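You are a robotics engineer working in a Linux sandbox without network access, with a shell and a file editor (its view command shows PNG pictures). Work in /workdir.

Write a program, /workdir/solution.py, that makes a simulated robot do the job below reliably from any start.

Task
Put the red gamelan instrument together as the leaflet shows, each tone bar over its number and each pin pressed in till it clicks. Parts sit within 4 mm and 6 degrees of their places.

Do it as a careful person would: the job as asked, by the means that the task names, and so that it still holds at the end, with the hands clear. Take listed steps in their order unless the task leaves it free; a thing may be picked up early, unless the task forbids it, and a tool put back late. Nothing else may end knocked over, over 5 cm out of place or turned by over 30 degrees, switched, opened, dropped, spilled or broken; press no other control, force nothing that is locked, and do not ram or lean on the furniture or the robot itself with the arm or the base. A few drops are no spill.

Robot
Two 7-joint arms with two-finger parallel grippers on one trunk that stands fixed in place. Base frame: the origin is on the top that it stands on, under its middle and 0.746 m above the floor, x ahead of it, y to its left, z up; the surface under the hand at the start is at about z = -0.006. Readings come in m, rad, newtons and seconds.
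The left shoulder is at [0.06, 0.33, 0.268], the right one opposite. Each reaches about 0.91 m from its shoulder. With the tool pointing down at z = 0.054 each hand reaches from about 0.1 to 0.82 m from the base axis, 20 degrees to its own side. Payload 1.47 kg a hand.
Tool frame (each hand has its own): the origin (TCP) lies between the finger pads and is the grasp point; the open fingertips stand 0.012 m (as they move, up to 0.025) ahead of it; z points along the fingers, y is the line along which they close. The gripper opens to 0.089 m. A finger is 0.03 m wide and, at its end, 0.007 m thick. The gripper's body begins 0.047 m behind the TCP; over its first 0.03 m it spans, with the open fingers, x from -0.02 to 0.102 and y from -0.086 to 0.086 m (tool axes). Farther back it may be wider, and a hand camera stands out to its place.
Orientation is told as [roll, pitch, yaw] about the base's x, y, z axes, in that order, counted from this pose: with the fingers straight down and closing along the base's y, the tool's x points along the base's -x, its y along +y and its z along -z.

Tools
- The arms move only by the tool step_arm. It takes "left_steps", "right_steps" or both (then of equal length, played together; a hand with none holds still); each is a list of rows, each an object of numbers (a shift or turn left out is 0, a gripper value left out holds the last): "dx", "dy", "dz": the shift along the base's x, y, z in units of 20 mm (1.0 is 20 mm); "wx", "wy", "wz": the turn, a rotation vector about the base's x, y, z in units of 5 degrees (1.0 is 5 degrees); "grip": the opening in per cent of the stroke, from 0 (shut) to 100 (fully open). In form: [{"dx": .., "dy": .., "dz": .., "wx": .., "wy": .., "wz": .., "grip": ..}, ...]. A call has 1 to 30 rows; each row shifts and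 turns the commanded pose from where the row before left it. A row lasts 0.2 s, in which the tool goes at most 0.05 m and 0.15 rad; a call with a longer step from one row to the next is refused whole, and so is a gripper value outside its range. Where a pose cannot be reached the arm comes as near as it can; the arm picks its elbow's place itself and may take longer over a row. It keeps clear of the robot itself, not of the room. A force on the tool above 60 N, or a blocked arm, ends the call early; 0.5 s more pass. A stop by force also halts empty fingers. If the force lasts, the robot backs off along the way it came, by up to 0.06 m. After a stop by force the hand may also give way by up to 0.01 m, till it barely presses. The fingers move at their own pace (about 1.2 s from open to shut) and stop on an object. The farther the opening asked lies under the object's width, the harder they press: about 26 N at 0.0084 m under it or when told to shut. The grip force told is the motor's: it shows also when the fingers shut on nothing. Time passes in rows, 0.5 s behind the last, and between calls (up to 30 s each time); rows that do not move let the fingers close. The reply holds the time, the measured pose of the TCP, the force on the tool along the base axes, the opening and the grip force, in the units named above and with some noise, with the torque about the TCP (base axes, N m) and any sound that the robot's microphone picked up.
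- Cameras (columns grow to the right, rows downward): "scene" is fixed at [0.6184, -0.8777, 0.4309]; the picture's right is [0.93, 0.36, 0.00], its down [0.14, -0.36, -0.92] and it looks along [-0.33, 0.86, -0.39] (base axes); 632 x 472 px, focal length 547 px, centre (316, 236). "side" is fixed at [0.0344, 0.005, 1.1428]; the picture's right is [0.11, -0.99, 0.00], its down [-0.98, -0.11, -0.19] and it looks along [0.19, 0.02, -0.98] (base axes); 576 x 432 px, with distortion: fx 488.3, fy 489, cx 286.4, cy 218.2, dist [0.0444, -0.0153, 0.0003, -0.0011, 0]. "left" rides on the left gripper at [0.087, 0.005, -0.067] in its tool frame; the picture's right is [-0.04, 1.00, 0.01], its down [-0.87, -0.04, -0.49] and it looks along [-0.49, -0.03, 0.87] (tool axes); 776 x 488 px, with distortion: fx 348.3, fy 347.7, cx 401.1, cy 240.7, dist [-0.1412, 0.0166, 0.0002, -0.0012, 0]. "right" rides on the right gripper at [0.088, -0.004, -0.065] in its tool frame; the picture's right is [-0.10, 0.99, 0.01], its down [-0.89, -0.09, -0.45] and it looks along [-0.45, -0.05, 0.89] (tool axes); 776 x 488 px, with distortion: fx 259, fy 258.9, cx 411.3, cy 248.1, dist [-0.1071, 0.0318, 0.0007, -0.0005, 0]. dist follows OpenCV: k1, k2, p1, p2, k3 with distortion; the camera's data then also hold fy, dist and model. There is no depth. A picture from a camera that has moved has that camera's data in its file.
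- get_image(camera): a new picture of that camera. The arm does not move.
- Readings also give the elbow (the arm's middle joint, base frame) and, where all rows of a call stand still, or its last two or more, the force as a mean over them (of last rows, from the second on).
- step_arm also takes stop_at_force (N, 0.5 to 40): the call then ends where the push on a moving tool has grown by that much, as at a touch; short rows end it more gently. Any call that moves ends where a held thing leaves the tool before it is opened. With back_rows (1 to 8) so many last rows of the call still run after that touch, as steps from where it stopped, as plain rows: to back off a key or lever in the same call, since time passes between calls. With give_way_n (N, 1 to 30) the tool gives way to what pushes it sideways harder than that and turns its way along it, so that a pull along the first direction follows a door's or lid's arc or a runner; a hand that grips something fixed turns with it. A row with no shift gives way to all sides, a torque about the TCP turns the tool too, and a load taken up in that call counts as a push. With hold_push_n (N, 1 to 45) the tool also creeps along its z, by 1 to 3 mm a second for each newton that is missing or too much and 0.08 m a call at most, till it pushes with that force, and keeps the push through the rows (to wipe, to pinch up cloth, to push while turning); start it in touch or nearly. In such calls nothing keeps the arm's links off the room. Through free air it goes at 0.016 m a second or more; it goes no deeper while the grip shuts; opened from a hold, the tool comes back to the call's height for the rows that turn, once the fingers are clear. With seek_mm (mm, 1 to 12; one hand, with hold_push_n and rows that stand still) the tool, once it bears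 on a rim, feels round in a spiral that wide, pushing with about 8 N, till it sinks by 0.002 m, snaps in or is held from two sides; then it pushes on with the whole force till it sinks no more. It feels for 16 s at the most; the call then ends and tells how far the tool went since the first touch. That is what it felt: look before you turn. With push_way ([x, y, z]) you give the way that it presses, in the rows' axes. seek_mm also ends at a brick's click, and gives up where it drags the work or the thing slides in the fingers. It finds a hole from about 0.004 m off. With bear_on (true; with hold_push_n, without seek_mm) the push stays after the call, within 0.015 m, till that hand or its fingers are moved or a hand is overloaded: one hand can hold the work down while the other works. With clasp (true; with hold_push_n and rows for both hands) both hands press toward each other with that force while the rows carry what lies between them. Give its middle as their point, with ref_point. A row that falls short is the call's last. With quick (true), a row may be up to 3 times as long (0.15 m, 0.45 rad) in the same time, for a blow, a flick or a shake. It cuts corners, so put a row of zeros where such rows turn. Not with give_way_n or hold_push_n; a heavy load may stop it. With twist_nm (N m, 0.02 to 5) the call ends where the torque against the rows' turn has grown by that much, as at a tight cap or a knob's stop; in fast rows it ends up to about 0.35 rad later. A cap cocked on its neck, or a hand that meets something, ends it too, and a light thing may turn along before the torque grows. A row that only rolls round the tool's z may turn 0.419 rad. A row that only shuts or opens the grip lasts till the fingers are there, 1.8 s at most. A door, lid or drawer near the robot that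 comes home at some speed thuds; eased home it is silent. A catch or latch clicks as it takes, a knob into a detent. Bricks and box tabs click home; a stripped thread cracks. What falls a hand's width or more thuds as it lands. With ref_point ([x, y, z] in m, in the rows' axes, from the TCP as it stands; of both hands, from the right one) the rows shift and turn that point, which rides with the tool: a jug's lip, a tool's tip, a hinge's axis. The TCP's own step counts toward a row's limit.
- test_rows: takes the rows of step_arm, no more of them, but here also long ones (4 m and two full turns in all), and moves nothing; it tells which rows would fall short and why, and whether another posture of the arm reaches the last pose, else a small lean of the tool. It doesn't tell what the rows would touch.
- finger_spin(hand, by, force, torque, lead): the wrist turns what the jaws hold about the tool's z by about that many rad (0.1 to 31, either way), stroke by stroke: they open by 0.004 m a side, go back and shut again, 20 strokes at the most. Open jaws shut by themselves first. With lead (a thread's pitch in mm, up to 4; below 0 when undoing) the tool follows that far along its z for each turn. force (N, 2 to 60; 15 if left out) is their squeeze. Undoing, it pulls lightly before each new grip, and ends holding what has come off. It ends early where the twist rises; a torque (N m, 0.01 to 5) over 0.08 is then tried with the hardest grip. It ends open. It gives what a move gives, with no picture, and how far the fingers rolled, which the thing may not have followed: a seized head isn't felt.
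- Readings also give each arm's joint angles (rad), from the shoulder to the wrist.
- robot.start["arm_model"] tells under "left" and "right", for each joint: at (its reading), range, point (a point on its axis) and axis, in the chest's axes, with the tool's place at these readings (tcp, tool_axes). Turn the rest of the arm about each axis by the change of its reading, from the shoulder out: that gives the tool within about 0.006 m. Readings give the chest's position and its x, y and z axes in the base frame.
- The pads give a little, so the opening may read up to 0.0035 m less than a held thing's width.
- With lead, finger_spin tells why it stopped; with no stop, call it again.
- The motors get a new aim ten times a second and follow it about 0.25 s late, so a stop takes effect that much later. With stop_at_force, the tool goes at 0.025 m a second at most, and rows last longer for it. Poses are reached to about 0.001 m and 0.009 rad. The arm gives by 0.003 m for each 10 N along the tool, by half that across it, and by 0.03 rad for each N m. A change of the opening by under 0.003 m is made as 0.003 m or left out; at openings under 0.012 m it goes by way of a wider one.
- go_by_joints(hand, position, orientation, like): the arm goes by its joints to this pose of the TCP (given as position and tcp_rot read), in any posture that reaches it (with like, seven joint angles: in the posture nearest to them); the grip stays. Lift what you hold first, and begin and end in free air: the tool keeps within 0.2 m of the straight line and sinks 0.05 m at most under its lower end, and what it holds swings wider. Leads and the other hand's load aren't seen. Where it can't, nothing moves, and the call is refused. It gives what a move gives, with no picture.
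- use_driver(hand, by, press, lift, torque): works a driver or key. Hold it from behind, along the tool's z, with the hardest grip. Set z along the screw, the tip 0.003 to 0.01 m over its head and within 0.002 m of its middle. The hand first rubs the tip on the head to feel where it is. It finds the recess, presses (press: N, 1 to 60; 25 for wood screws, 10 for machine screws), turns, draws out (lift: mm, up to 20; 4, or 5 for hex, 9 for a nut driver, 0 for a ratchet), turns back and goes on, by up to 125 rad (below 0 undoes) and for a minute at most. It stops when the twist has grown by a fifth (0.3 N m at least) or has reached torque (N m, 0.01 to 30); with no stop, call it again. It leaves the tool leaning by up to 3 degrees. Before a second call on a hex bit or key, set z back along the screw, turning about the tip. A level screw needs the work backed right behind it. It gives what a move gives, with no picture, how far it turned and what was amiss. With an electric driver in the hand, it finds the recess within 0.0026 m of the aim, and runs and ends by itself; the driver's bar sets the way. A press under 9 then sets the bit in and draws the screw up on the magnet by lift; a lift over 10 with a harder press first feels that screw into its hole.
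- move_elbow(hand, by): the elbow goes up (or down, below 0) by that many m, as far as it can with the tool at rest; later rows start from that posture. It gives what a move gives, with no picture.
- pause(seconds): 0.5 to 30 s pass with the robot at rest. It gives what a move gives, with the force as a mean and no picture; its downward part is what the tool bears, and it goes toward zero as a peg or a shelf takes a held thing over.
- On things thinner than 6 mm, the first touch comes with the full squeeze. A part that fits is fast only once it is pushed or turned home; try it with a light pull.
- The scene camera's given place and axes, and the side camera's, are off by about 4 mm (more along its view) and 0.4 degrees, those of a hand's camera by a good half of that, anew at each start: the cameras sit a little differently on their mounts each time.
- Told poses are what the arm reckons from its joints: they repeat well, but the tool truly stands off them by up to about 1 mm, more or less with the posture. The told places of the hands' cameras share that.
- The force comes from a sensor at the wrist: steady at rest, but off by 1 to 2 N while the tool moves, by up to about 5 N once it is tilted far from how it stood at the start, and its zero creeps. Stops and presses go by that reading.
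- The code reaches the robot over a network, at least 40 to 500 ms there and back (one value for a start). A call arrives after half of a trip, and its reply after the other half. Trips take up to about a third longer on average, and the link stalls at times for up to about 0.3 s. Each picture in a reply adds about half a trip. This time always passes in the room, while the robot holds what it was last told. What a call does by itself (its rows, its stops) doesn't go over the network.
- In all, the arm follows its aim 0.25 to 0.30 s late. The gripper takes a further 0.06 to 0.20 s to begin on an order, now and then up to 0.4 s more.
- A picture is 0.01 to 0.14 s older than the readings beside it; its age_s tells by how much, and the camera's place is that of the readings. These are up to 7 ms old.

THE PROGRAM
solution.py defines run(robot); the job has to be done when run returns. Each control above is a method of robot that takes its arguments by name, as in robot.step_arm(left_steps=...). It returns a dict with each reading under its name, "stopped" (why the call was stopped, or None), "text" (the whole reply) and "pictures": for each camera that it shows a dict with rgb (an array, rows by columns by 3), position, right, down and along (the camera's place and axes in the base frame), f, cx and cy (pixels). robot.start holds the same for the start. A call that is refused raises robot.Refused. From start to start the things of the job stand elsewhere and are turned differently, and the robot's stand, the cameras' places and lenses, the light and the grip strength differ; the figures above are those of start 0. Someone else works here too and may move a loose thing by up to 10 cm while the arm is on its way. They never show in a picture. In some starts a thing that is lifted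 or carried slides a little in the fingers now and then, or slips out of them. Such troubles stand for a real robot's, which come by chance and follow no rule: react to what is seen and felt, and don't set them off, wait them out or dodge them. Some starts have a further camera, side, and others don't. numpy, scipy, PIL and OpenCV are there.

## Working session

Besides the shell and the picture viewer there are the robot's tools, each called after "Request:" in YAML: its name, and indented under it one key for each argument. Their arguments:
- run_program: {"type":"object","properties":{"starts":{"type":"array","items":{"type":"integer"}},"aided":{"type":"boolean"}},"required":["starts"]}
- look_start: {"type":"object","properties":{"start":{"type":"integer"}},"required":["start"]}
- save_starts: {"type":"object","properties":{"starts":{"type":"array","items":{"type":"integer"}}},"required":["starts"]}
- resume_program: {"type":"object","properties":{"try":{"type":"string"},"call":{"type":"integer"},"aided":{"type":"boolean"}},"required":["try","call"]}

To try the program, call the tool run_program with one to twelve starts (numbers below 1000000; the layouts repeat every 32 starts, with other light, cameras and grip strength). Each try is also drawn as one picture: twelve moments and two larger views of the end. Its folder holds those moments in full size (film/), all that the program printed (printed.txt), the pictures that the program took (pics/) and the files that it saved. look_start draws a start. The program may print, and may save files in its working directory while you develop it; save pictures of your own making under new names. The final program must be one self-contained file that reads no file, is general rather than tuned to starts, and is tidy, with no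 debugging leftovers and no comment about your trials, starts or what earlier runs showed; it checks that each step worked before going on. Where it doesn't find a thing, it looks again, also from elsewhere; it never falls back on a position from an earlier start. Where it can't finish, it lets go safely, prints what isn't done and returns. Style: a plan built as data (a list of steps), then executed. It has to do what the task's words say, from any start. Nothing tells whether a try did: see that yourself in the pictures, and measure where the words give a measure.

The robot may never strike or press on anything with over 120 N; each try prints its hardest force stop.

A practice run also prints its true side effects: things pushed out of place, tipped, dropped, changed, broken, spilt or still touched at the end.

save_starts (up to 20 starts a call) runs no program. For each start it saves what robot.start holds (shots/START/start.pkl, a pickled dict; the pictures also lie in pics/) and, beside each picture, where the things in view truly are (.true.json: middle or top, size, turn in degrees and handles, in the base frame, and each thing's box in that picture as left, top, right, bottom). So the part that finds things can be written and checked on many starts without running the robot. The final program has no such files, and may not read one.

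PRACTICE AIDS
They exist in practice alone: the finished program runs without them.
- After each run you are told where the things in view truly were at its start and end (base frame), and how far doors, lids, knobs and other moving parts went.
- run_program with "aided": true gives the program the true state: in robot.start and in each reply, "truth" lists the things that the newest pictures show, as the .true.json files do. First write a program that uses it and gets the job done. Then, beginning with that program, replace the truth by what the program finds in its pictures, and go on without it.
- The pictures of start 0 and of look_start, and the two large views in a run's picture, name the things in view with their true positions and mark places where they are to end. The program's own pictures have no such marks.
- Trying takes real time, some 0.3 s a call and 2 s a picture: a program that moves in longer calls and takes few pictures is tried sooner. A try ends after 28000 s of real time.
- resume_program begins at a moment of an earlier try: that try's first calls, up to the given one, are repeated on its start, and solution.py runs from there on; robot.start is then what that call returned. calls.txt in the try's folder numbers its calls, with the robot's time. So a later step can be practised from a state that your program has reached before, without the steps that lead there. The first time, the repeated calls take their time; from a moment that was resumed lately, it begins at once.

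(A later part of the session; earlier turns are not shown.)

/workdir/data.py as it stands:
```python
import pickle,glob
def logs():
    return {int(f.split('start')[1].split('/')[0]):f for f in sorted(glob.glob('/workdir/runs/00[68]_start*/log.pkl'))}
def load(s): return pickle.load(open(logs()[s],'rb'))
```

View /workdir/runs/030_start115/film.png

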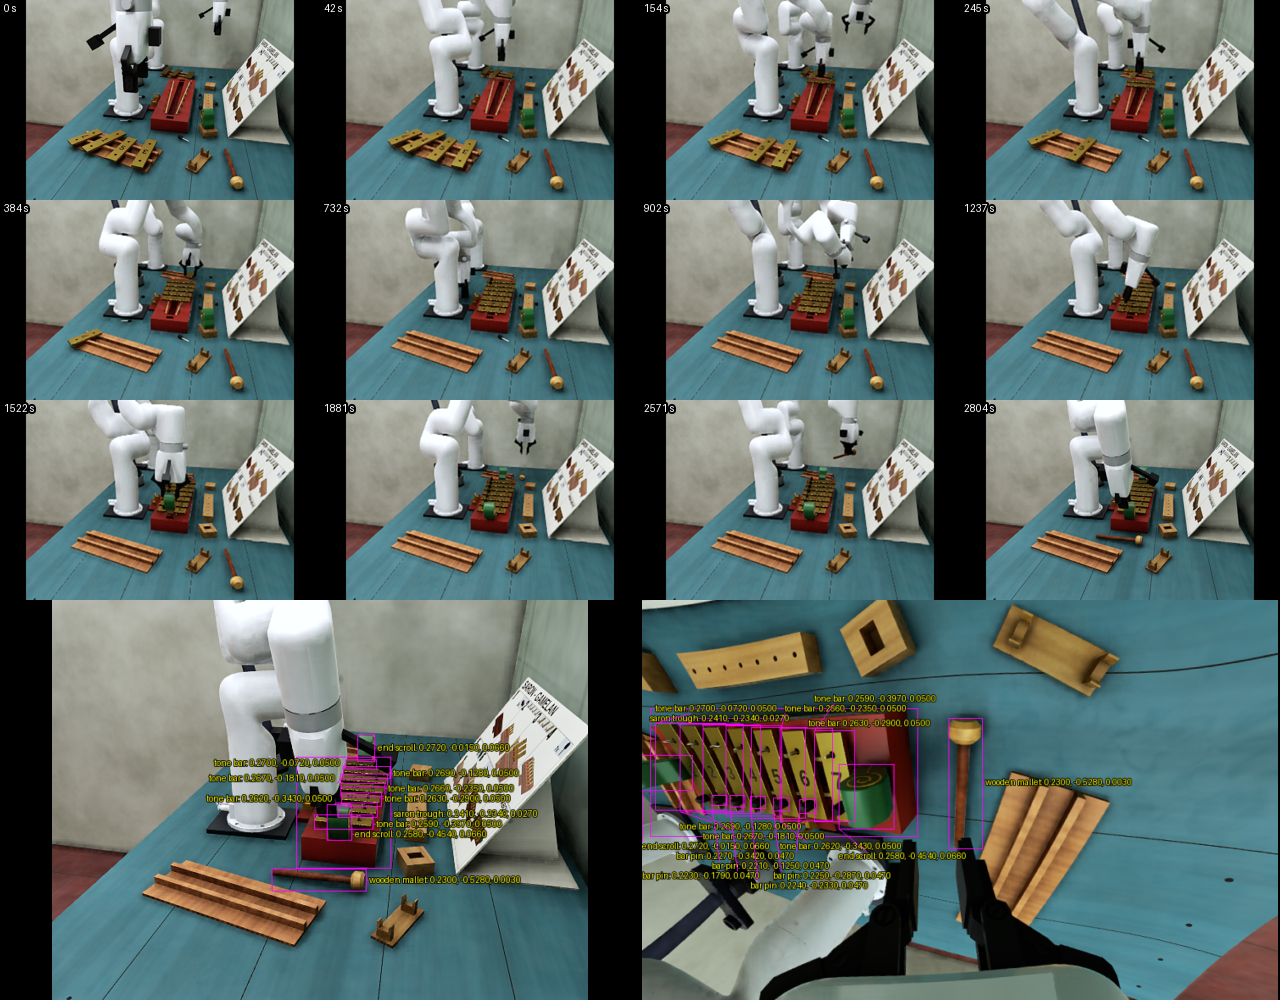

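```bash
cd /workdir && cat src/80_planner.py && sed -n '/^class Mallet/,$p' src/40_kinds.py
```

```text
# --------------------------------------------------------------------------
# Choosing grasps and postures. Costs of NEVER or more rule an option out.
# --------------------------------------------------------------------------

NEVER, STANDOFF, LEAST_OPENING, COLUMN_BERTH, LANE = 1000.0, 0.05, 0.0125, 0.115, 0.047
Way = namedtuple("Way", "cost hand grasp opening postures")
Goal = namedtuple("Goal", "cost tool postures")
Meeting = namedtuple("Meeting", "cost grasp postures")


def backed(tools, by):
    return tools @ pose(at=-by * EZ)


def lean(tools):
    return np.arccos(np.clip(-tools[..., 2, 2], -1, 1))


def eased(width, margin=0.004):
    """The opening that leaves a margin on each side of this width."""
    return np.clip(width + 2 * margin, LEAST_OPENING, STROKE)


def cheapest(options, default=None):
    return min(options, key=lambda option: option[0], default=default)


def hands_gap(*grasps):
    """The gap between two hands, each given by its pose and by the width that it grips."""
    hands = [(tool, eased(width, 0.006)) for tool, width in grasps]
    gap = ball_gap(*(place_balls(tool, hand_balls(opening)[6:]) for tool, opening in hands))
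    for (tool, opening), (other, other_opening) in itertools.permutations(hands):
        points = carry(inv(other) @ tool, hand_points(np.array([opening]))[0])
        gap = min(gap, *(Solid(corners).distance(points).min() for corners in hand_boxes(other_opening, 0)))
    return gap


class Planner:
    def __init__(self, body, room, stock):
        self.body, self.room, self.stock = body, room, stock
        self.misses, self.rests = [], []

    def missed(self, part):
        """How many tries at this part have failed."""
        return sum(norm(miss[:3, 3] - part.points).min() < 0.036 for miss in self.misses) if part else 0

    def crowding(self, tools, openings, part=None, clutter=None):
        """The cost of how near the hand comes to the table and to all things but the part; each miss widens the berth."""
        points, middle = carry(tools, hand_points(openings)), tools[:, :3, 3].mean(0)

        def clearance(parts):
            others = cloud(other for other in parts if other is not part)
            gap, short = finger_clearance(carry(inv(tools), others[norm(others - middle) < 0.09]), openings)
            return np.minimum(gap, KDTree(others).query(points, distance_upper_bound=0.02)[0].min(1) - MM), short

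        arms = self.body.arms.values()
        solids = [solid for solid in self.room.fixtures + sum((arm.foot for arm in arms), []) if solid.distance(middle) < 0.14]
        balls = [ball for ball in np.concatenate([MAST] + [arm.column for arm in arms]) if norm(ball[:3] - middle) < 0.16]
        (seated, loose), shorts = zip(clearance(self.room.seated), clearance(self.stock.believed))
        fixed = np.min([seated] + [solid.distance(points).min(1) for solid in solids]
                       + [norm(points - ball[:3]).min(1) - ball[3] for ball in balls], 0)
        wood = clutter.distance(points).min(1) - 0.002 * self.missed(part) if clutter else FAR
        floor = points[..., 2].min(1) - self.room.table_z
        return (NEVER * ((fixed < -MM) | (floor < 0.3 * MM)) + 4 * np.exp(-np.maximum(fixed, -MM) / 0.002)
                + 5 * np.exp(-np.maximum(loose, 0) / 0.0015) + (np.maximum(*shorts) / 0.003) ** 2
                + np.interp(wood / MM, (-12, -6, -3, 0, 3, 10), (26, 16, 7, 2, 0.6, 0)))

    def descents(self, hand, tools, standoffs, load=None):
        """Postures for coming down by way of the standoffs to the tool poses, and their costs."""
        postures, good = self.body.reach(hand, [self.body.hover(standoffs, load), standoffs, tools], low=True)
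        span = np.min([norm(tools[:, :2, 3] - arm.shoulder[:2]) for arm in self.body.arms.values()], 0)
        strain = 500 * np.maximum(COLUMN_BERTH - span, 0) + 4 * np.maximum(np.abs(postures[:, -1, 6]) - 2.4, 0)
        return postures, NEVER * ~good + 0.1 * self.body.effort(hand, postures) + 1.5 * lean(tools) + strain

    def landing(self, hand, kind, tool_in_part, width, seat):
        """The best way for a hand that holds a part like this to bring it down on the seat."""
        tools = seat @ kind.spins @ tool_in_part
        tools = tools[lean(tools) <= max(lean(tools).min(), 0.6)]
        postures, costs = self.descents(hand, tools, shifted(tools, STANDOFF * EZ), Part(kind, inv(tool_in_part)))
        costs = costs + self.crowding(tools, np.full(len(tools), eased(width)))
        costs = costs + isinstance(kind, Pin) * np.abs(tools[:, :3, 0] @ self.room.trough[:3, 0])
        return Goal(costs.min(), tools[costs.argmin()], postures[costs.argmin()])

    def fittings(self, hand, kind, seat, square_to=EX):
        """The grasps, closing square to that line, with which the hand gets a part to the seat; each with its landing."""
        grasps = kind.grasps[kind.grasps["use"] == FIT]
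        askew = np.abs(grasps["tool"][:, :3, 1] @ square_to)
        for grasp in sorted(grasps[askew < askew.min() + 0.01], key=lambda grasp: grasp["cost"]):
            goal = self.landing(hand, kind, grasp["tool"], grasp["width"], seat)
            if goal.cost < NEVER:
                yield grasp, goal

    def meeting(self, giver, kind, tool_in_part, width, seat):
        """The grasp with which the other hand takes the part over, and both hands' postures for that."""
        body, taker = self.body, OTHER[giver]
        fittings = ((grasp, goal) for grasp, goal in self.fittings(taker, kind, seat, tool_in_part[:3, 1])
                    if hands_gap((tool_in_part, width), (grasp["tool"], grasp["width"])) > MM)
        places = box((0.3, 0.38), (-0.1, 0, 0.1), self.room.table_z + np.array([0.185, 0.22, 0.28]))
        turns, options = pose(Rotation.random(4000, body.random).as_matrix()), [(NEVER, Meeting(NEVER, None, None))]
        for grasp, goal in itertools.islice(fittings, 2):
            holds = {giver: tool_in_part, taker: grasp["tool"]}
            ease = sum((turns @ hold)[:, :3, 2] @ ((0.15, -0.6, -0.8) * SIDE[hand]) for hand, hold in holds.items())
            frames = shifted(top_few(turns, ease, 30)[:, None], places).reshape(-1, 4, 4)
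            costs, postures = np.linspace(0, 0.5, len(frames)) + 10 * frames[:, 2, 3] + goal.cost, {}
            for hand, hold in holds.items():
                postures[hand], good = body.reach(hand, [backed(frames @ hold, STANDOFF), frames @ hold])
                bend = postures[hand][..., 5].min(1)
                costs += NEVER * ~good + 0.3 * body.effort(hand, postures[hand]) + 2 * (bend < STRAIGHT_WRIST) + 2 * (bend < 0)
            for hand in holds:
                links, other = body.bulk(hand, postures[hand][:, 1])[:, :13], body.bulk(OTHER[hand], postures[OTHER[hand]][:, 1])
                costs += NEVER * (ball_gap(links, other) < 0.02)
            postures = {hand: q[costs.argmin()] for hand, q in postures.items()}
            options.append((costs.min(), Meeting(grasp["cost"] + goal.cost, grasp, postures)))
        return cheapest(options)[1]

    def pickups(self, part, use, clutter):
        """The ways to pick the part up for that use, the best first."""
        grasps = part.kind.grasps[part.kind.grasps["use"] == use]
        grasps = np.repeat(grasps[lean(part.frame @ grasps["tool"]) < 0.8], 2)
        tools, snug = part.frame @ grasps["tool"], np.arange(len(grasps)) % 2
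        openings = eased(grasps["width"], np.where(snug, 0.003, 0.006))
        costs, ways = grasps["cost"] + 0.4 * snug, []
        for miss in self.misses:
            turned = np.minimum(angle_between(tools, miss), angle_between(tools, miss @ HALF_TURN))
            costs += 2.5 * np.exp(-(norm(tools[:, :3, 3] - miss[:3, 3]) / 0.015) ** 2 - (turned / 0.4) ** 2)
        for batch in np.array_split(np.argsort(costs + 1.5 * lean(tools)), len(costs) // 400 + 1):
            bound = min([way.cost + 5 * (use == FIT) + 0.5 for way in ways], default=NEVER)
            if len(batch) and costs[batch].min() < bound:
                costs[batch] += self.crowding(tools[batch], openings[batch], part, clutter)
            batch = batch[costs[batch] < bound]
            for hand in HANDS if len(batch) else []:
                postures, extra = self.descents(hand, tools[batch], backed(tools[batch], STANDOFF))
                ways += [Way(costs[k] + more, hand, grasps[k], openings[k], q) for k, more, q in zip(batch, extra, postures) if more < NEVER]
        return sorted(ways, key=lambda way: way.cost)

    def choose(self, part, seat, clutter):
        """The best way to pick the part up so that it gets to the seat, or at least to a better place."""
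        best, uses = Way(NEVER, *[None] * 4), [(FIT, 0, 120), (PASS, 0.5, 6)] * (seat is not None and not part.vague)
        shifts = len(self.rests) * any(norm(rest - part.centre) < 0.09 for rest in self.rests)
        for use, trouble, tries in [*uses, (SHIFT, part.kind.shift_cost + 3 * shifts, 1)]:
            patience = dict.fromkeys(HANDS, tries)
            for way in self.pickups(part, use, clutter) if trouble < best.cost else []:
                cost, hold = way.cost + trouble, (way.hand, part.kind, way.grasp["tool"], way.grasp["width"], seat)
                if cost < best.cost and patience[way.hand] > 0:
                    onward = 0 if use == SHIFT else (self.landing if use == FIT else self.meeting)(*hold).cost
                    patience[way.hand] -= 1 if onward >= NEVER else 6
                    if onward < NEVER:
                        best = cheapest([best, way._replace(cost=cost + min(onward, 4))])
        return best

    def wedging(self, part, clutter):
        """The hand, and its goal, for getting shut fingers between the trough and a long block that hems the part in."""
        trough, side = self.room.trough, TROUGH_HALF[1] * self.room.scale
        x, y, _ = carry(inv(trough), part.centre)
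        feet = trough @ pose(at=box(x + np.linspace(-0.06, 0.06, 7), [side], [self.room.table_z - trough[2, 3]]))
        feet = feet[(clutter.distance(carry(feet, box((-0.045, 0, 0.045), [LANE], [0.012]))) < 0).all(1)]
        if not (0 < y - side < LANE and len(feet)):
            return None, Goal(NEVER, None, None)
        out, up, yaw, slant = combos(np.arange(9, 26, 1.5) * MM, (0.004, 0.017), around(4), (0.04, -0.13, -0.26))
        tips = feet[:, None] @ pose(turn(EX, slant) @ turn(EZ, yaw) @ TOOL_DOWN, np.c_[0 * out, out, up])
        tools = backed(tips.reshape(-1, 4, 4), tip_reach(0))
        toppling = np.tile(100 * up - 25 * slant, len(feet))
        costs, options = self.crowding(tools, np.zeros(len(tools)), None, clutter) + toppling, []
        for hand in HANDS:
            postures, extra = self.descents(hand, tools, backed(tools, STANDOFF))
            best = np.argmin(costs + extra)
            options.append((hand, Goal((costs + extra)[best], tools[best], postures[best])))
        return min(options, key=lambda option: option[1].cost)

    def resting_place(self, hand, load, attitude):
        """Where to set a load down, with the tool in that attitude: on the bare table, in reach of both hands."""
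        tips = hand_points(np.array([self.body.opening(hand)]))[0]
        lowest = carry(pose(attitude), np.concatenate([load.points, tips]))[:, 2].min()
        tools = level_poses(np.arange(0.1, 0.7, 0.02), np.arange(-0.7, 0.7, 0.025), self.room.table_z - lowest, range(0, 360, 20))
        tools = tools @ pose(attitude)
        footprint = np.concatenate([load.points[::len(load.points) // 30], box((-0.02, 0.02), (-0.035, 0, 0.035), [0.02])])
        room = self.stock.elbow_room(carry(tools, footprint)).min(1)
        spans = np.array([norm(tools[:, :2, 3] - arm.shoulder[:2]) for arm in self.body.arms.values()])
        costs = 0.08 / (room + MM) + 2 * spans.max(0) + np.minimum(60 * np.maximum(np.abs(spans - 0.46) - 0.21, 0), 4).sum(0)
        costs += 2 * norm(tools[:, :2, 3] - self.body.tool(hand)[:2, 3])
        costs += NEVER * ((room < 0.004) | (np.abs(spans[HANDS.index(hand)] - 0.46) > 0.26))
        for shunned in [MAST[5], *self.rests]:
            costs += 3 * np.exp(-(norm(tools[:, :2, 3] - shunned[:2]) / 0.1) ** 2)
        best = np.argsort(costs)[np.unique(np.geomspace(200, 8000, 1500).astype(int)) - 200]
        postures, extra = self.descents(hand, tools[best], shifted(tools[best], STANDOFF * EZ), load)
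        costs = costs[best] + extra
        return Goal(costs.min(), tools[best][costs.argmin()], postures[costs.argmin()])


class Mallet(Kind):
    """The frame lies in the middle; the head is at +y."""
    name = "mallet"
    heights = (0.022, 0.017, 0.028, 0.036)
    slack, enough, sure, apart, spins = 0.005, 0.35, 0.5, 0.05, pose(turn(EY, around(36)))
    HANDLE = np.array([(0, -90), (6.5, -89), (6.5, 65)]) * MM
    HEAD = np.array([(6.5, 65), (12, 65), (17.5, 73), (17.5, 82), (12, 90), (0, 90)]) * MM

    def __init__(self, scale):
        super().__init__(scale)
        pieces = both_sides(self.HANDLE, 0.014, BROWN, 0.005, 1) + both_sides(self.HEAD, 0.007, WOOD, 0.008, 0.75)
        self.shape = self.rough = Shape(pieces, scale, True)
        self.points = scale * spun_points(np.concatenate([self.HANDLE, self.HEAD[1:]]), 0.004)
        self.clues = [(WOOD, 0.028, pose(turn(EZ, around(90))) @ pose(at=-0.0775 * scale * EY))]
        self.grasps = np.concatenate([self.pinches(FIT, y=(14, 8, 2), depth=(7, 5), roll=(0, -10, 10, -20, 20)),
                                      self.pinches(SHIFT, y=(30, 44, 0, -25), depth=(6, 4), roll=(0, -20, 20, -35, 35),
                                                   tilt=(0, -20, 20, -35, 35))])

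    def sits(self, views, seat):
        """The cradles leave the mallet free lengthwise, so that is measured closely."""
        part = self.polish(views, seat[None])
        miss = carry(part.frame - seat, box([0], (-0.04, 0.04), [0]))
        return part.score > self.enough and norm(miss).max() < 0.005 and abs(miss[0] @ seat[:3, 1]) < 0.0023
```

```bash
cd /workdir && cat dev.py | head -60; cat src/60_body.py; cat src/10_arm.py
```

```text
import glob,pickle,sys,time
from data import *
from mont import mont
_src=''.join(open(f).read() for f in sorted(glob.glob('/workdir/src/*.py')))+'\nOPT = {}\n'+open('/workdir/tap.py').read()
open('/tmp/all.py','w').write(_src); exec(compile(_src,'/tmp/all.py','exec'))
def ev(run,n): return undump(glob.glob(f'/workdir/runs/{run}/d/e{n}_*')[0])
def evs(run,name): return sorted(glob.glob(f'/workdir/runs/{run}/d/e*_{name}.gz'),key=lambda f:(f.split('/')[3],int(f.split('/e')[-1].split('_')[0])))
np.set_printoptions(precision=3,suppress=True,linewidth=170)
def tool_of(st,h): return pose(Rotation.from_euler('xyz',st[h+'_tcp_rot']).as_matrix()@TOOL_DOWN,st[h+'_position'])
def views_of(s):
    L=load(s); st0=pickle.load(open(f'/workdir/shots/{s}/start.pkl','rb')); arms={h:Arm(h,st0) for h in HANDS}; out=[]
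    for p in L:
        st=p['state']; h=p['cam']; o=OTHER[h]
        balls=np.concatenate([MAST]+[a.column for a in arms.values()]+[arms[k].link_balls(np.array([st[k+'_joint angles']]))[0] for k in HANDS]+[place_balls(tool_of(st,o),hand_balls(0.089))])
        v=View(h,p,[Solid(carry(tool_of(st,h),b)) for b in hand_boxes(st[h+'_gripper_width'],0.003)],balls); v.tag=p['tag']; v.raw=p['rgb']; v.state=st; out.append(v)
    import tru
    return out,tru.truth(s)
def draw(v,segs,scale=2,col=(255,255,255),im=None):
    if im is None: im=cv2.resize(np.ascontiguousarray(v.raw[...,::-1]),None,fx=scale,fy=scale,interpolation=cv2.INTER_CUBIC)
    P=((v.project(segs)+0.5)*scale-0.5)*16
    for (a,b),ok in zip(P.astype(int),v.sees(segs.mean(1))):
        if ok and a.min()>0 and b.min()>0: cv2.line(im,tuple(a),tuple(((a+b)//2)),col,1,cv2.LINE_AA,4)
    return im
def crop(v,im,p,r,scale=2,out=None):
    c=v.project(np.asarray(p))*scale; r=int(r/norm(p-v.eye)*v.focal[0]*scale)
    c=cv2.getRectSubPix(im,(2*r,2*r),tuple(np.clip(c,0,np.array(im.shape[1::-1])-1).astype(float)))
    return c if out is None else cv2.resize(c,(out,out),interpolation=cv2.INTER_CUBIC if out>2*r else cv2.INTER_AREA)
def quick_cal(V,t):
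    sc=t['size'][0]/0.49; yaw=np.radians(t['yaw'])
    F=pose(turn(EZ,yaw),[*t['centre'][:2],t['foot_top_z'][0]+0.0555*sc])@pose(at=[0,0.025*sc,0])
    def model(p,v):
        k=5+6*HANDS.index(v.camera)
        return carry(v.frame@inv(nudge(p[k:k+6]))@inv(v.frame)@F@pose(turn(EZ,p[3])*(sc+p[4]),p[:3]),TROUGH.segments)
    m=[2*MM,2*MM,3*MM,.005,.005,.005]
    p,q=fit_edges(V,model,TROUGH.paint.tint,[.01,.01,.01,.03,.002]+m+m,[8,6,4,3,2,2])
    for v in V: k=5+6*HANDS.index(v.camera); v.frame=v.frame@nudge(p[k:k+6])
    return F@pose(turn(EZ,p[3]),p[:3]),sc+p[4]
def plane(v,F,sc,xr,yr,res,step=None):
    xs=np.arange(xr[0],xr[1],res); ys=np.arange(yr[1],yr[0],-res)
    X=carry(F,np.stack([*np.meshgrid(xs,ys),np.zeros((len(ys),len(xs)))],-1)*MM*sc); uv=v.project(X).astype(np.float32)
    im=cv2.remap(np.ascontiguousarray(v.raw[...,::-1]),uv[...,0],uv[...,1],cv2.INTER_CUBIC)
    if step:
        for x in np.arange(np.ceil(xr[0]/step)*step,xr[1],step):
            c=int(round((x-xr[0])/res)); im[::5,min(c,im.shape[1]-1)]=255; cv2.putText(im,f'{x:.0f}',(c,10),0,0.35,(0,255,255),1)
        for y in np.arange(np.ceil(yr[0]/step)*step,yr[1],step):
            r=int(round((yr[1]-y)/res)); im[min(r,im.shape[0]-1),::5]=255; cv2.putText(im,f'{y:.0f}',(0,r),0,0.35,(0,255,255),1)
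    return im
import os
def prepared(s):
    f=f'/tmp/prep{s}.pkl'
    if os.path.exists(f):
        D,tr,F,sc=pickle.load(open(f,'rb')); V=[]
        for d in D:
            v=View.__new__(View); v.__dict__.update(d); v.rgb=cv2.GaussianBlur(v.raw.astype(np.float32),(0,0),0.6); v.log=np.log(v.rgb+12); V.append(v)
        return V,tr,F,sc
    import tru
    V,tr=views_of(s); room=Room(); O=[v for v in V if v.tag=='over']; room.find_trough(O); room.find_furniture(O,[Arm(h,tru.start(s)) for h in HANDS])
    for v in V: v.block(room.screens)
    room.calibrate(V); F,sc=room.trough,room.scale
    pickle.dump(([{k:x for k,x in v.__dict__.items() if k not in('rgb','log')} for v in V],tr,F,sc),open(f,'wb')); return V,tr,F,sc
# --------------------------------------------------------------------------
# Moving and looking
# --------------------------------------------------------------------------

NOWHERE, EMPTY = np.array([[FAR, FAR, FAR, 0]]), 0.0015


class Body:
    """The robot's controls. Moves through free air are checked against the room and the robot."""

    def __init__(self, robot, room):
        self.robot, self.room, self.now, self.heard = robot, room, robot.start, ""
        self.arms = {hand: Arm(hand, robot.start) for hand in HANDS}
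        self.loads, self.random = dict.fromkeys(HANDS), np.random.default_rng(0)
        self.mounts = {hand: inv(self.tool(hand)) @ self.look(hand).frame for hand in HANDS}

    def call(self, control, **arguments):
        widths = {hand: self.opening(hand) for hand, load in self.loads.items() if load}
        try:
            self.now = getattr(self.robot, control)(**arguments)
        except self.robot.Refused as refusal:
            raise NoWay(f"{control} was refused: {refusal}") from refusal
        self.heard += self.now.get("heard") or ""
        for hand, width in widths.items():
            if self.opening(hand) < max(0.7 * width, EMPTY) or f"({hand} hand): the held thing left" in (self.now["stopped"] or ""):
                raise Slip(f"the {self.loads[hand].kind.name} slipped")

    def tool(self, hand):
        rot = Rotation.from_euler("xyz", self.now[f"{hand}_tcp_rot"]).as_matrix()
        return pose(rot @ TOOL_DOWN, self.now[f"{hand}_position"])

    def off_by(self, hand, goal):
        """How far the tool is from that pose; a turn counts by how far it moves the wrist."""
        return norm(twist_between(self.tool(hand), goal) * np.repeat([1, 0.1], 3))

    def joints(self, hand):
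        return np.array(self.now[f"{hand}_joint angles"])

    def opening(self, hand):
        return np.clip(self.now[f"{hand}_gripper_width"], 0, STROKE)

    def force(self, hand):
        return np.array(self.now[f"{hand}_contact_force"])

    def bulk(self, hand, q=None):
        """Balls round the arm's links, the hand and its load."""
        q = self.joints(hand)[None] if q is None else q
        balls, load = hand_balls(self.opening(hand)), self.loads[hand]
        if load:
            balls = np.concatenate([balls, np.c_[load.corners, np.full(8, MM)]])
        return np.concatenate([self.arms[hand].link_balls(q), place_balls(self.arms[hand].chain(q)[0], balls)], 1)

    def gap(self, hand, q, low=False):
        """How clear the postures are of all but the other arm; low leaves out the fingers and the clutter."""
        balls = self.bulk(hand, q)
        floating = balls[:, :13] if low else balls
        if low:
            balls = np.concatenate([balls[:, :13], balls[:, 19:27]], 1)
        own = np.minimum(ball_gap(balls[:, 12:], self.arms[hand].column), ball_gap(balls[:, 12:], balls[:, :5]))
        return np.min([self.room.gap(balls), (floating[..., 2] - floating[..., 3]).min(1) - self.room.ceiling,
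                       ball_gap(balls, np.concatenate([MAST, self.arms[OTHER[hand]].berth])), own - (0.008 if low else 0.015)], 0)

    def reach(self, hand, stages, low=False):
        """Postures for ways that pass through the stages' poses, and which ways are good."""
        q, good = self.arms[hand].solve(stages[0])
        good &= self.gap(hand, q) > 0.004
        postures = [q]
        for goals in stages[1:]:
            q = q.copy()
            if good.any():
                q[good], fine = self.arms[hand].solve(goals[good], q[good])
                good[good] = fine & (self.gap(hand, q[good], low) > 0.002) & (np.abs(q - postures[-1])[good].max(1) < 1.3)
            postures.append(q)
        return np.stack(postures, 1), good

    def effort(self, hand, postures):
        return np.abs(postures[:, 0] - self.joints(hand)).max(1) + 0.5 * np.abs(postures[:, :, 4]).max(1)

    def hover(self, tools, load=None):
        """The tool poses, raised till the hand and its load are over the clutter."""
        balls = place_balls(tools, hand_balls(STROKE))
        lowest = np.minimum((balls[..., 2] - balls[..., 3]).min(-1), tools[..., 2, 3] - 0.033)
        if load:
            lowest = np.minimum(lowest, carry(tools, load.corners)[..., 2].min(-1))
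        return shifted(tools, np.maximum(self.room.ceiling + 0.016 - lowest, 0)[..., None] * EZ)

    def leg_is_free(self, hand, starts, ends, mind_other):
        """For each leg: whether the joints can go straight, as go_by_joints asks, no nearer to things than its ends."""
        q = np.linspace(starts, ends, 21, axis=1)
        flat = q.reshape(-1, 7)
        gaps = self.gap(hand, flat)
        if mind_other:
            gaps = np.minimum(gaps, ball_gap(self.bulk(hand, flat), self.bulk(OTHER[hand])) - 0.05)
        gaps, way = gaps.reshape(q.shape[:2]), self.arms[hand].chain(flat)[0][:, :3, 3].reshape(len(q), -1, 3)
        return ((gaps.min(1) > np.minimum(gaps[:, [0, -1]].min(1) - 0.002, 0.002))
                & (way[..., 2].min(1) > way[:, [0, -1], 2].min(1) - 0.04)
                & (norm(way - np.linspace(way[:, 0], way[:, -1], 21, axis=1)).max(1) < 0.17))

    def route(self, hand, goal, mind_other, direct=True):
        """Postures that lead to the goal, directly or by way of up to two others."""
        start, arm = self.joints(hand), self.arms[hand]
        if direct and self.leg_is_free(hand, start[None], goal[None], mind_other)[0]:
            return [goal]
        for outreach, spread, count in itertools.product((0.14, -FAR), (0.15, 0.3, 0.5, 0.8), (1, 2)):
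            vias = np.linspace(start, goal, count + 2)[1:-1] if count == 1 else np.array([start, goal])
            vias = vias + spread * (self.random.normal(size=(30, count, 7)) * [1, 1, 0, 1, 0.7, 0.7, 1] - [0, 1, 0, 0, 0, 0, 0])
            vias = np.clip(vias, arm.range[:, 0] + 0.15, arm.range[:, 1] - 0.15)
            ways = np.concatenate([np.tile(start, (30, 1, 1)), vias, np.tile(goal, (30, 1, 1))], 1)
            flat = vias.reshape(-1, 7)
            clear = (self.gap(hand, flat) > 0.02) & (flat[:, 3] > 0.75) & (np.abs(flat[:, 5]) > 0.35) & (arm.outreach(flat) > outreach)
            if mind_other:
                clear &= ball_gap(self.bulk(hand, flat), self.bulk(OTHER[hand])) > 0.07
            ways = ways[clear.reshape(30, count).all(1)]
            for leg in range(count + 1):
                if len(ways):
                    ways = ways[self.leg_is_free(hand, ways[:, leg], ways[:, leg + 1], mind_other)]
            if len(ways):
                return list(ways[np.abs(np.diff(ways, axis=1)).max(2).sum(1).argmin(), 1:])
        raise NoWay(f"the {hand} arm finds no free way")

    def swing(self, hand, q):
        tool = self.arms[hand].chain(q[None])[0][0]
        self.call("go_by_joints", hand=hand, position=tool[:3, 3].tolist(), like=q.tolist(),
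                  orientation=Rotation.from_matrix(tool[:3, :3] @ TOOL_DOWN).as_euler("xyz").tolist())
        if self.now["stopped"]:
            raise Setback(f"the {hand} arm was stopped: {self.now['stopped']}")

    def follow(self, hand, route):
        """Goes from posture to posture; where the robot won't go by its joints, the tool glides along the same way."""
        for q in route:
            try:
                self.swing(hand, q)
            except NoWay:
                if q[5] < STRAIGHT_WRIST:
                    raise
                for tool in self.arms[hand].chain(np.linspace(self.joints(hand), q, 6)[1:])[0]:
                    self.move(hand, tool)
                    if self.off_by(hand, tool) > 0.01:
                        raise

    def park(self, hand, clear_of=NOWHERE, sight=NOWHERE):
        """Folds the arm away over its own foot, clear of these balls and, if it can, of the line of sight."""
        arm = self.arms[hand]
        radius, angle, z = combos((0.22, 0.3), np.arange(-30, 151, 15) * DEGREE, (0.36, 0.56))
        places = arm.shoulder * [1, 1, 0] + radius[:, None] * heading(angle * np.sign(arm.shoulder[1])) + z[:, None] * EZ
        q, _ = arm.solve(pose(TOOL_DOWN, places))
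        q[:, 6] = np.clip(self.joints(hand)[6], -2, 2)
        gaps = np.minimum(ball_gap(self.bulk(hand, q), clear_of), ball_gap(self.bulk(hand, q), self.bulk(OTHER[hand])))
        costs = (np.abs(angle - 0.7) + 2 * radius - z - 20 * np.minimum(gaps, 0.1) + FAR * (self.gap(hand, q) < 0.02)
                 - 8 * np.minimum(ball_gap(self.bulk(hand, q)[:, 8:], sight), 0.05))
        self.rise(hand)
        for goal in top_few(q[gaps > 0.015], -costs[gaps > 0.015], 8):
            with suppress(NoWay):
                return self.follow(hand, self.route(hand, goal, True))
        raise NoWay(f"the {hand} arm cannot get out of the way")

    def travel(self, hand, postures, sight=NOWHERE):
        """Goes to the first posture, with the other arm out of the way of all of them and of the line of sight."""
        self.rise(hand)
        for direct in (True, False, False):
            route = self.route(hand, postures[0], False, direct)
            stops = np.array([self.joints(hand), *route, *postures[1:]])
            balls = self.bulk(hand, np.linspace(stops[:-1], stops[1:], 12).reshape(-1, 7)).reshape(-1, 4)
            other = self.bulk(OTHER[hand])[0]
            if ball_gap(other, balls) < 0.075 or ball_gap(other[8:], sight) < 0:
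                self.park(OTHER[hand], balls, sight)
            with suppress(NoWay):
                return self.follow(hand, route)
        raise NoWay(f"the {hand} arm does not get there")

    def step(self, hand, twist, speed, **options):
        """Shifts and turns the tool's aim evenly; tells why it was stopped, if it was."""
        count = int(np.clip(np.ceil(max(norm(twist[:3]) / (0.2 * speed), norm(twist[3:]) / 0.11)), 1, 30))
        row = dict(zip(("dx", "dy", "dz", "wx", "wy", "wz"), (twist / np.repeat([0.02, 5 * DEGREE], 3) / count).tolist()))
        self.call("step_arm", **{f"{hand}_steps": [row] * count}, **options)
        return self.now["stopped"]

    def glide(self, hand, goal, speed=0.15, **options):
        return self.step(hand, twist_between(self.tool(hand), goal), speed, **options)

    def move(self, hand, goal, speed=0.15, **options):
        """A glide that has to get through."""
        if self.glide(hand, goal, speed, **options):
            raise Setback(f"the {hand} hand was stopped: {self.now['stopped']}")

    def rise(self, hand):
        tool = self.tool(hand)
        goal = self.hover(tool, self.loads[hand])
        if goal[2, 3] > tool[2, 3] + 0.008:
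            self.move(hand, goal)

    def grip(self, hand, opening):
        if abs(self.opening(hand) - opening) > 0.001:
            self.call("step_arm", **{f"{hand}_steps": [{"grip": float(np.clip(100 * opening / STROKE, 0, 100))}]})
        return self.opening(hand)

    def look(self, camera):
        """A new picture, with the robot, the trough and the leaflet marked as standing in its way."""
        solids, balls = list(self.room.screens), [MAST]
        for hand, arm in self.arms.items():
            solids += [Solid(carry(self.tool(hand), corners)) for corners in hand_boxes(self.opening(hand), 0.002)]
            bulk = self.bulk(hand)[0]
            balls += [arm.column, bulk[:13]] + [bulk[19:27]] * (hand != camera)
        view = View(camera, self.robot.get_image(camera=camera)["pictures"][camera], solids, np.concatenate(balls))
        if camera in self.room.camera_fixes:
            view.correct(*self.room.camera_fixes[camera])
        return view

    def sweep(self, hands, target, offsets, across=np.zeros(3)):
        """Pictures of the target from near these offsets from it, if it can be with that line across them."""
        dx, dy, dz, roll = combos((0, -0.05, 0.05, -0.11, 0.11), (0, -0.06, 0.06, -0.13, 0.13), (0, 0.06), around(12))
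        aside, options = np.c_[dx, dy, dz], []
        for hand in hands:
            eyes = target + np.array(offsets)[:, None] + aside
            tools = pose(axes(target - eyes, heading(roll)) @ turn(EX, -0.17), eyes) @ inv(self.mounts[hand])
            postures, good = self.reach(hand, tools)
            cramp = np.maximum(0.17 - np.min([self.arms[hand].outreach(q) for q in postures.swapaxes(0, 1)], 0), 0)
            costs = (self.effort(hand, postures) + 40 * norm(aside) + 60 * cramp + self.random.random(len(good)) * 0.4
                     + 10 * max(norm((target - self.arms[hand].shoulder)[:2]), 0.45) + 4 * np.abs(tools[0, :, :3, 0] @ across))
            options += [(costs[k], hand, postures[k], tools[:, k]) for k in top_few(np.flatnonzero(good), -costs[good], 2)]
        for _, hand, postures, tools in sorted(options, key=lambda option: option[0]):
            with suppress(NoWay):
                self.travel(hand, postures, np.linspace([*target, 0.12], [*(target + np.mean(offsets, 0)), 0.07], 5))
                views = [self.look(hand)]
                for tool in tools[1:]:
                    self.move(hand, tool)
                    views.append(self.look(hand))
                return views
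        raise NoWay("no camera gets a view of the place")


# --------------------------------------------------------------------------
# The robot's body
# --------------------------------------------------------------------------

TOOL_DOWN = np.diag([-1.0, 1.0, -1.0])
STROKE = 0.089
FINGER_HALF = 0.0155
STRAIGHT_WRIST = 0.3
MAST = np.array([[0.01, 0, z, 0.052] for z in (0.015, 0.05)] + [[x, 0, 0.1, 0.032] for x in (-0.07, -0.025, 0.02, 0.055)]
                + [[0.002 - 0.28 * h, 0, 0.13 + h, 0.028] for h in np.arange(0, 0.9, 0.04)])


def tip_reach(opening):
    """How far the fingertips stand ahead of the TCP; the fingers swing on 55 mm links."""
    return np.sqrt(0.055 ** 2 - (opening / 2 - 0.009) ** 2) - 0.0299


def hand_boxes(opening, margin):
    """Convex pieces of the fingers and the palm, in the tool frame."""
    half, tip, wide = opening / 2, tip_reach(opening), (-FINGER_HALF - margin, FINGER_HALF + margin)
    root = box(wide, (half - margin, half + 0.013 + 2 * margin), [tip - 0.04])
    finger = np.concatenate([root, box(wide, (half - margin, half + 0.008 + margin), [tip + margin])])
    link = np.concatenate([root, box(wide, (0, 0.06 + 0.6 * half + margin), (-0.042 - 0.3 * half, -0.075))])
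    return [finger, link, finger * [1, -1, 1], link * [1, -1, 1], box((-0.027, 0.038), (-0.056, 0.056), (-0.044, -0.15))]


def hand_points(openings):
    """Points on the fingers, the palm and the camera for each opening, in the tool frame."""
    half, tip = openings[:, None] / 2, tip_reach(openings)[:, None]
    out, back = np.array([(0, 0), (3, 0), (6, 0), (6, 7), (12, 13), (12, 21), (12, 30), (13, 39)]).T * MM
    share = np.linspace(0.2, 1, 5)
    y = np.c_[half + out, (1 - share) * (half + 0.013) + share * (0.058 + 0.68 * half)]
    z = np.c_[tip - back, (1 - share) * (tip - 0.039) + share * (-0.041 - 0.45 * half)]
    sides = [np.stack([np.full_like(y, x), side * y, z], -1) for x in np.linspace(-1, 1, 5) * FINGER_HALF for side in (1, -1)]
    palm = np.concatenate([box((-0.025, 0.005, 0.035), np.linspace(-0.053, 0.053, 5), [-0.046]),
                           box((0.075, 0.114), (-0.022, 0.022), [-0.066]), box([-0.058], (-0.018, 0.018), [-0.084])])
    return np.concatenate(sides + [np.broadcast_to(palm, (len(y),) + palm.shape)], 1)


def finger_clearance(points, openings):
    """How far the fingers and their links keep from points in the tool frame, and how far short they would land on them."""
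    out, back = np.abs(points[..., 1]) - openings[:, None] / 2, tip_reach(openings)[:, None] - points[..., 2]
    thickness = np.interp(back, (0.007, 0.013), (0.006, 0.012)) + np.maximum(back - 0.039, 0) * (1.55 - 9 * openings[:, None])
    beyond = np.stack([np.abs(points[..., 0]) - FINGER_HALF, np.maximum(-out, out - thickness), np.maximum(-back, back - 0.07)], -1)
    short = np.minimum(back - out * (out > 0.006), 0.014).max(-1, where=beyond.max(-1) < -MM, initial=0)
    return (norm(np.maximum(beyond, 0)) + np.minimum(beyond.max(-1), 0)).min(-1, initial=FAR), short


def hand_balls(opening):
    """Balls (x, y, z, radius) that cover the hand, in the tool frame; the first six are the fingers'."""
    half = opening / 2
    pairs = [(0, half + 0.005, tip_reach(opening) - 0.012, 0.019), (0, half + 0.018, -0.022, 0.023),
             (0, 0.042 + 0.66 * half, -0.052, 0.02), (0.005, 0.025, -0.075, 0.037), (0, 0.015, -0.125, 0.042)]
    single = [(0, 0, -0.18, 0.05), (-0.042, 0, -0.103, 0.027), (0.094, 0, -0.083, 0.025), (0.06, 0, -0.11, 0.018)]
    return np.array([(x, side * y, z, r) for x, y, z, r in pairs for side in (1, -1)] + single)


def place_balls(frames, balls):
    centres = carry(frames, balls[:, :3])
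    return np.concatenate([centres, np.broadcast_to(balls[:, 3:], centres.shape[:-1] + (1,))], -1)


def ball_gap(a, b):
    """The least gap between two sets of balls."""
    a, b = a[..., :, None, :], b[..., None, :, :]
    return (norm(a[..., :3] - b[..., :3]) - a[..., 3] - b[..., 3]).min((-1, -2))


class Arm:
    """Kinematics and bulk of one arm. Postures come in stacks of shape (n, 7)."""

    def __init__(self, name, start):
        model, chest = start["arm_model"][name], np.array(start["chest position"])
        self.at, self.range = np.array(model["at"]), np.array(model["range"])
        self.points, self.axes = np.array(model["point"]) + chest, unit(model["axis"])
        tool_axes = np.array(model["tool_axes"])
        self.tool = pose(axes(tool_axes[2], tool_axes[0]), np.array(model["tcp"]) + chest)
        self.sense = np.sign(self.axes[0, 2])
        self.shoulder = self.points[0]
        self.column = np.array([[*self.shoulder[:2], z, 0.056] for z in np.arange(0, 0.29, 0.04)])
        plate, flange = box((-0.077, 0.077), (-0.067, 0.067), (-0.03, 0.001)), circle(0.064, 16) + [0.014 * EZ, 0 * EZ]
        self.foot = [Solid(corners.reshape(-1, 3) + [*self.shoulder[:2], 0]) for corners in (plate, flange)]
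        self.berth = np.concatenate([self.column, [[*self.shoulder, 0.125]]])

    def chain(self, q):
        """The tool's pose, and each joint's point and axis."""
        link, points, joint_axes = np.tile(np.eye(4), (len(q), 1, 1)), [], []
        for point, axis, angle in zip(self.points, self.axes, (q - self.at).T):
            points.append(carry(link, point))
            joint_axes.append(link[:, :3, :3] @ axis)
            rot = turn(axis, angle)
            link = link @ pose(rot, point - rot @ point)
        return link @ self.tool, np.stack(points, 1), np.stack(joint_axes, 1)

    def solve(self, goals, seed=None):
        """Elbow-up postures for the tool poses, and which of them are good."""
        if seed is None:
            wrist = carry(goals, -0.25 * EZ) - self.shoulder
            q = np.tile([0, -0.1, 0, 2.0, 0, 1.1, 0], (len(goals), 1)).astype(float)
            q[:, 0] = self.sense * np.arctan2(wrist[:, 1], wrist[:, 0])
        else:
            q = np.array(np.broadcast_to(seed, (len(goals), 7)))
        moving, todo = [0, 1, 3, 4, 5], np.arange(len(q))
        for _ in range(30):
            tool, points, joint_axes = self.chain(q[todo])
            tcp, z = tool[:, None, :3, 3], tool[:, None, :3, 2]
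            error = np.concatenate([goals[todo, :3, 3] - tcp[:, 0], 0.3 * (goals[todo, :3, 2] - z[:, 0])], 1)
            jac = np.concatenate([np.cross(joint_axes, tcp - points), 0.3 * np.cross(joint_axes, z)], 2)[:, moving]
            step = np.linalg.solve(jac @ jac.transpose(0, 2, 1) + 1e-4 * np.eye(5), jac @ error[..., None])[..., 0]
            q[np.ix_(todo, moving)] += step / np.maximum(1, np.abs(step).max(1, keepdims=True) / 0.35)
            q[:, :6] = np.clip(q[:, :6], self.range[:6, 0] + 0.03, self.range[:6, 1] - 0.03)
            todo = todo[norm(error) > 2e-4]
            if not len(todo):
                break
        tool, _, joint_axes = self.chain(q)
        have, want = tool[:, :3, 0], goals[:, :3, 0]
        q[:, 6] += np.arctan2(np.sum(np.cross(have, want) * joint_axes[:, 6], 1), np.sum(have * want, 1))
        if seed is None:
            q[:, 6] = (q[:, 6] + np.pi) % (2 * np.pi) - np.pi
        good = (np.abs(q[:, 6]) < self.range[6, 1] - 0.12) & (q[:, 3] > 0.55)
        good &= (np.abs(q[:, 5]) > STRAIGHT_WRIST) | (np.abs(q[:, 4]) < 0.2)
        good[todo] = False
        return q, good

    def outreach(self, q):
        """How far the wrist stands out from the first joint's axis; near that axis, a pose leaves the posture open."""
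        return np.sum((self.chain(q)[1][:, 4] - self.shoulder) * heading(self.sense * q[:, 0]), 1)

    def link_balls(self, q):
        """Balls that cover the links; the first five are the upper arm's."""
        _, p, a = self.chain(q)
        upper, fore = p[:, 2] - p[:, 1], self.sense * a[:, 4]
        balls = [(p[:, 1] + 0.06 * a[:, 1], 0.06), (p[:, 1] + 0.2 * upper + 0.065 * a[:, 1], 0.055),
                 (p[:, 1] + 0.4 * upper + 0.03 * a[:, 1], 0.075), (p[:, 1] + 0.62 * upper, 0.055),
                 (p[:, 1] + 0.82 * upper - 0.015 * a[:, 3], 0.055), (p[:, 3], 0.06), (p[:, 3] - 0.06 * a[:, 3], 0.055),
                 (p[:, 4] - 0.26 * fore - 0.04 * a[:, 3], 0.065), (p[:, 4] - 0.18 * fore, 0.05),
                 (p[:, 4] - 0.1 * fore - 0.02 * a[:, 5], 0.06), (p[:, 4], 0.055), (p[:, 4] - 0.045 * a[:, 5], 0.05),
                 (p[:, 6] - 0.09 * self.sense * a[:, 6], 0.055)]
        return np.stack([np.c_[centre, np.full(len(q), radius)] for centre, radius in balls], 1)
```

```bash
cd /workdir && awk -F'[][ ]' '$2>=948 && $2<=970' runs/030_start115/log.txt | cut -c1-260; grep '^9[56][0-9] ' runs/030_start115/joints.txt | awk '{printf "%s %s |",$1,$2; for(i=3;i<=NF;i++) printf " %.2f",$i; print ""}'; grep -A22 '^959 \|^964 ' runs/030_start115/texts.txt | cut -c1-250 | grep -v right_ | head -50
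```

```text
[948 1946s]    . l st [  0.   0. 121.] p [363.3  76.  177.1] F [ 0.1 -0.3 -0.6] w 12.8
[948 1946s] >> set_down e166 left
[949 1950s]    . l go  p [299.7 300.2 175.9] F [ 0.1 -0.2 -0.3] w 12.8
[950 1957s]    . l st [   0.3   -0.2 -141.8] stop_at_f=6.0 p [300.  299.5  34.5] F [ 0.2 -0.2  0. ] w 12.8
[951 1959s]    . l st [  0.    0.5 -50.4] stop_at_f=3 p [300.  299.3  25.5] F [ 0.2 -0.3  1.2] w 12.8 TOUCH
[952 1960s]    . l st [0 0 0] p [300.  299.3  25.5] F [-0.1 -0.3  0.3] w 22.8
[953 1962s]    . l st [ 0.  0. 30.] stop_at_f=20 p [300.  299.7  55.3] F [ 0.2 -0.4  0.1] w 22.8
[954 1964s]    . l st [  0.    0.  110.5] p [299.5 299.8 166.2] F [ 0.  -0.2  0.4] w 22.8
[955 1968s]    . l go  p [271.3 171.  160.3] F [ 1.  -1.1 -1.2] w 22.8
[957 1970s]    . l st [36.7 63.3 19.8] p [307.9 234.4 179.4] F [ 0.3 -0.8 -0.1] w 22.8
[959 1973s]    . l st [-3.6 75.3 25.4] p [308.6 250.6 184.5] F [ 0.5 -0.7 -0.3] w 22.8 stopped: stopped in row 3 (left hand): the arm was blocked (forearm on something outside); the commanded pose is now the measured one hardest press of base, trunk or arm so 
[959 1973s] !! carry_out e156 the left hand was stopped: stopped in row 3 (left hand): the arm was blocked (forearm on something outside); the commanded pose is now the measured one
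[959 1973s] >> carry_out e167 lay the mallet in its cradles
[960 1976s]    . l go  p [304.3 162.4 159. ] F [ 0.7 -1.  -0.6] w 22.8 hardest press of base, trunk or arm so far: 64 N
[962 1978s]    . l st [30.6 64.1 18. ] p [334.4 226.6 177.4] F [ 0.7 -0.5 -0.1] w 22.8 hardest press of base, trunk or arm so far: 64 N
[964 1982s]    . l st [-4.3 79.7 31.4] p [327.2 303.9 204.7] F [ 0.  -0.4  0.4] w 22.8 stopped: stopped in row 4 (left hand): the arm was blocked (forearm on something outside); the commanded pose is now the measured one hardest press of base, trunk or arm so 
[964 1982s] !! carry_out e167 the left hand was stopped: stopped in row 4 (left hand): the arm was blocked (forearm on something outside); the commanded pose is now the measured one
[964 1982s] >> carry_out e168 lay the mallet in its cradles
[965 1984s]    . l go  p [307.1 162.2 158.7] F [ 1.  -1.1 -0.9] w 22.8 hardest press of base, trunk or arm so far: 66 N
[967 1986s]    . l st [30.9 66.6 19.4] p [338.  230.1 178.9] F [ 0.8 -0.1  0. ] w 22.8 hardest press of base, trunk or arm so far: 66 N
[969 1988s]    . l st [ 1.  65.5 26.1] p [338.6 294.9 204.4] F [ 0.3 -0.1  0.3] w 22.8 hardest press of base, trunk or arm so far: 66 N
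[970 1988s] take_stock e169 mallet 0.07 -> <mallet [326.4 293.9   3.8] 0.84> (0.4s)
[970 1988s] choose e170 <mallet [326.4 293.9   3.8] 0.84> -> Way(23.3 left use 2 c 0.0 w 12 o 24) (6.4s)
[970 1988s] make_room e171 <mallet [326.4 293.9   3.8] 0.84> -> False (0.0s)
[970 1988s] >> pick_up e172 <mallet [326.4 293.9   3.8] 0.84> Way(23.3 left use 2 c 0.0 w 12 o 24)
955 left | 0.13 -0.72 0.00 2.82 -0.00 1.11 -0.06 1.06 -0.24 0.00 2.55 -0.49 1.37 2.37 1.00 -0.24 0.05 2.55 -0.48 1.37 2.35 0.29 0.01 3.70
960 left | 0.79 -0.64 -0.28 2.70 -0.39 1.22 1.78 0.93 -0.08 0.00 2.39 -0.42 1.40 2.71 0.88 -0.08 0.05 2.39 -0.42 1.40 2.71 0.33 0.01 3.10
965 left | 0.55 -0.68 -0.46 2.63 -0.19 1.24 1.81 0.91 -0.07 0.00 2.37 -0.41 1.40 2.69 0.87 -0.07 0.04 2.37 -0.41 1.40 2.68 0.34 0.01 2.30
959 time: 1973.0
left_position: [0.3086, 0.2506, 0.1845]
left_tcp_rot: [-0.117, 0.203, -2.105]
left_contact_force: [0.5, -0.7, -0.3]
left_moment: [0.14, 0.06, 0.04]
left_gripper_width: 0.0228
left_gripper_force: 0.1
left_joint angles: [0.785, -0.644, -0.279, 2.7, -0.386, 1.222, 1.78]
left_elbow: [-0.026, 0.4361, 0.5329]
left joints allow a turn about the tool's z of: [5.76, -2.443]
the left forearm leant on something, up to 66 N
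chest position: [0.0001, 0.0001, 0.268]
chest axes: [[1.0, 0.0, 0.0], [0.0, 1.0, 0.0], [0.0, 0.0, 1.0]]
hardest press of base, trunk or arm so far: 64 N
stops so far: 1
--
964 time: 1981.7
left_position: [0.3272, 0.3039, 0.2047]
left_tcp_rot: [-0.103, -0.089, -1.593]
left_contact_force: [0.0, -0.4, 0.4]
left_moment: [0.1, -0.03, 0.0]
left_gripper_width: 0.0228
left_gripper_force: 0.1
left_joint angles: [0.548, -0.682, -0.459, 2.63, -0.19, 1.236, 1.808]
left_elbow: [-0.054, 0.427, 0.525]
left joints allow a turn about the tool's z of: [5.934, -2.793]
the left forearm leant on something, up to 67 N
chest position: [0.0001, 0.0001, 0.268]
chest axes: [[1.0, 0.0, 0.0], [0.0, 1.0, 0.0], [0.0, 0.0, 1.0]]
hardest press of base, trunk or arm so far: 66 N
stops so far: 2
```

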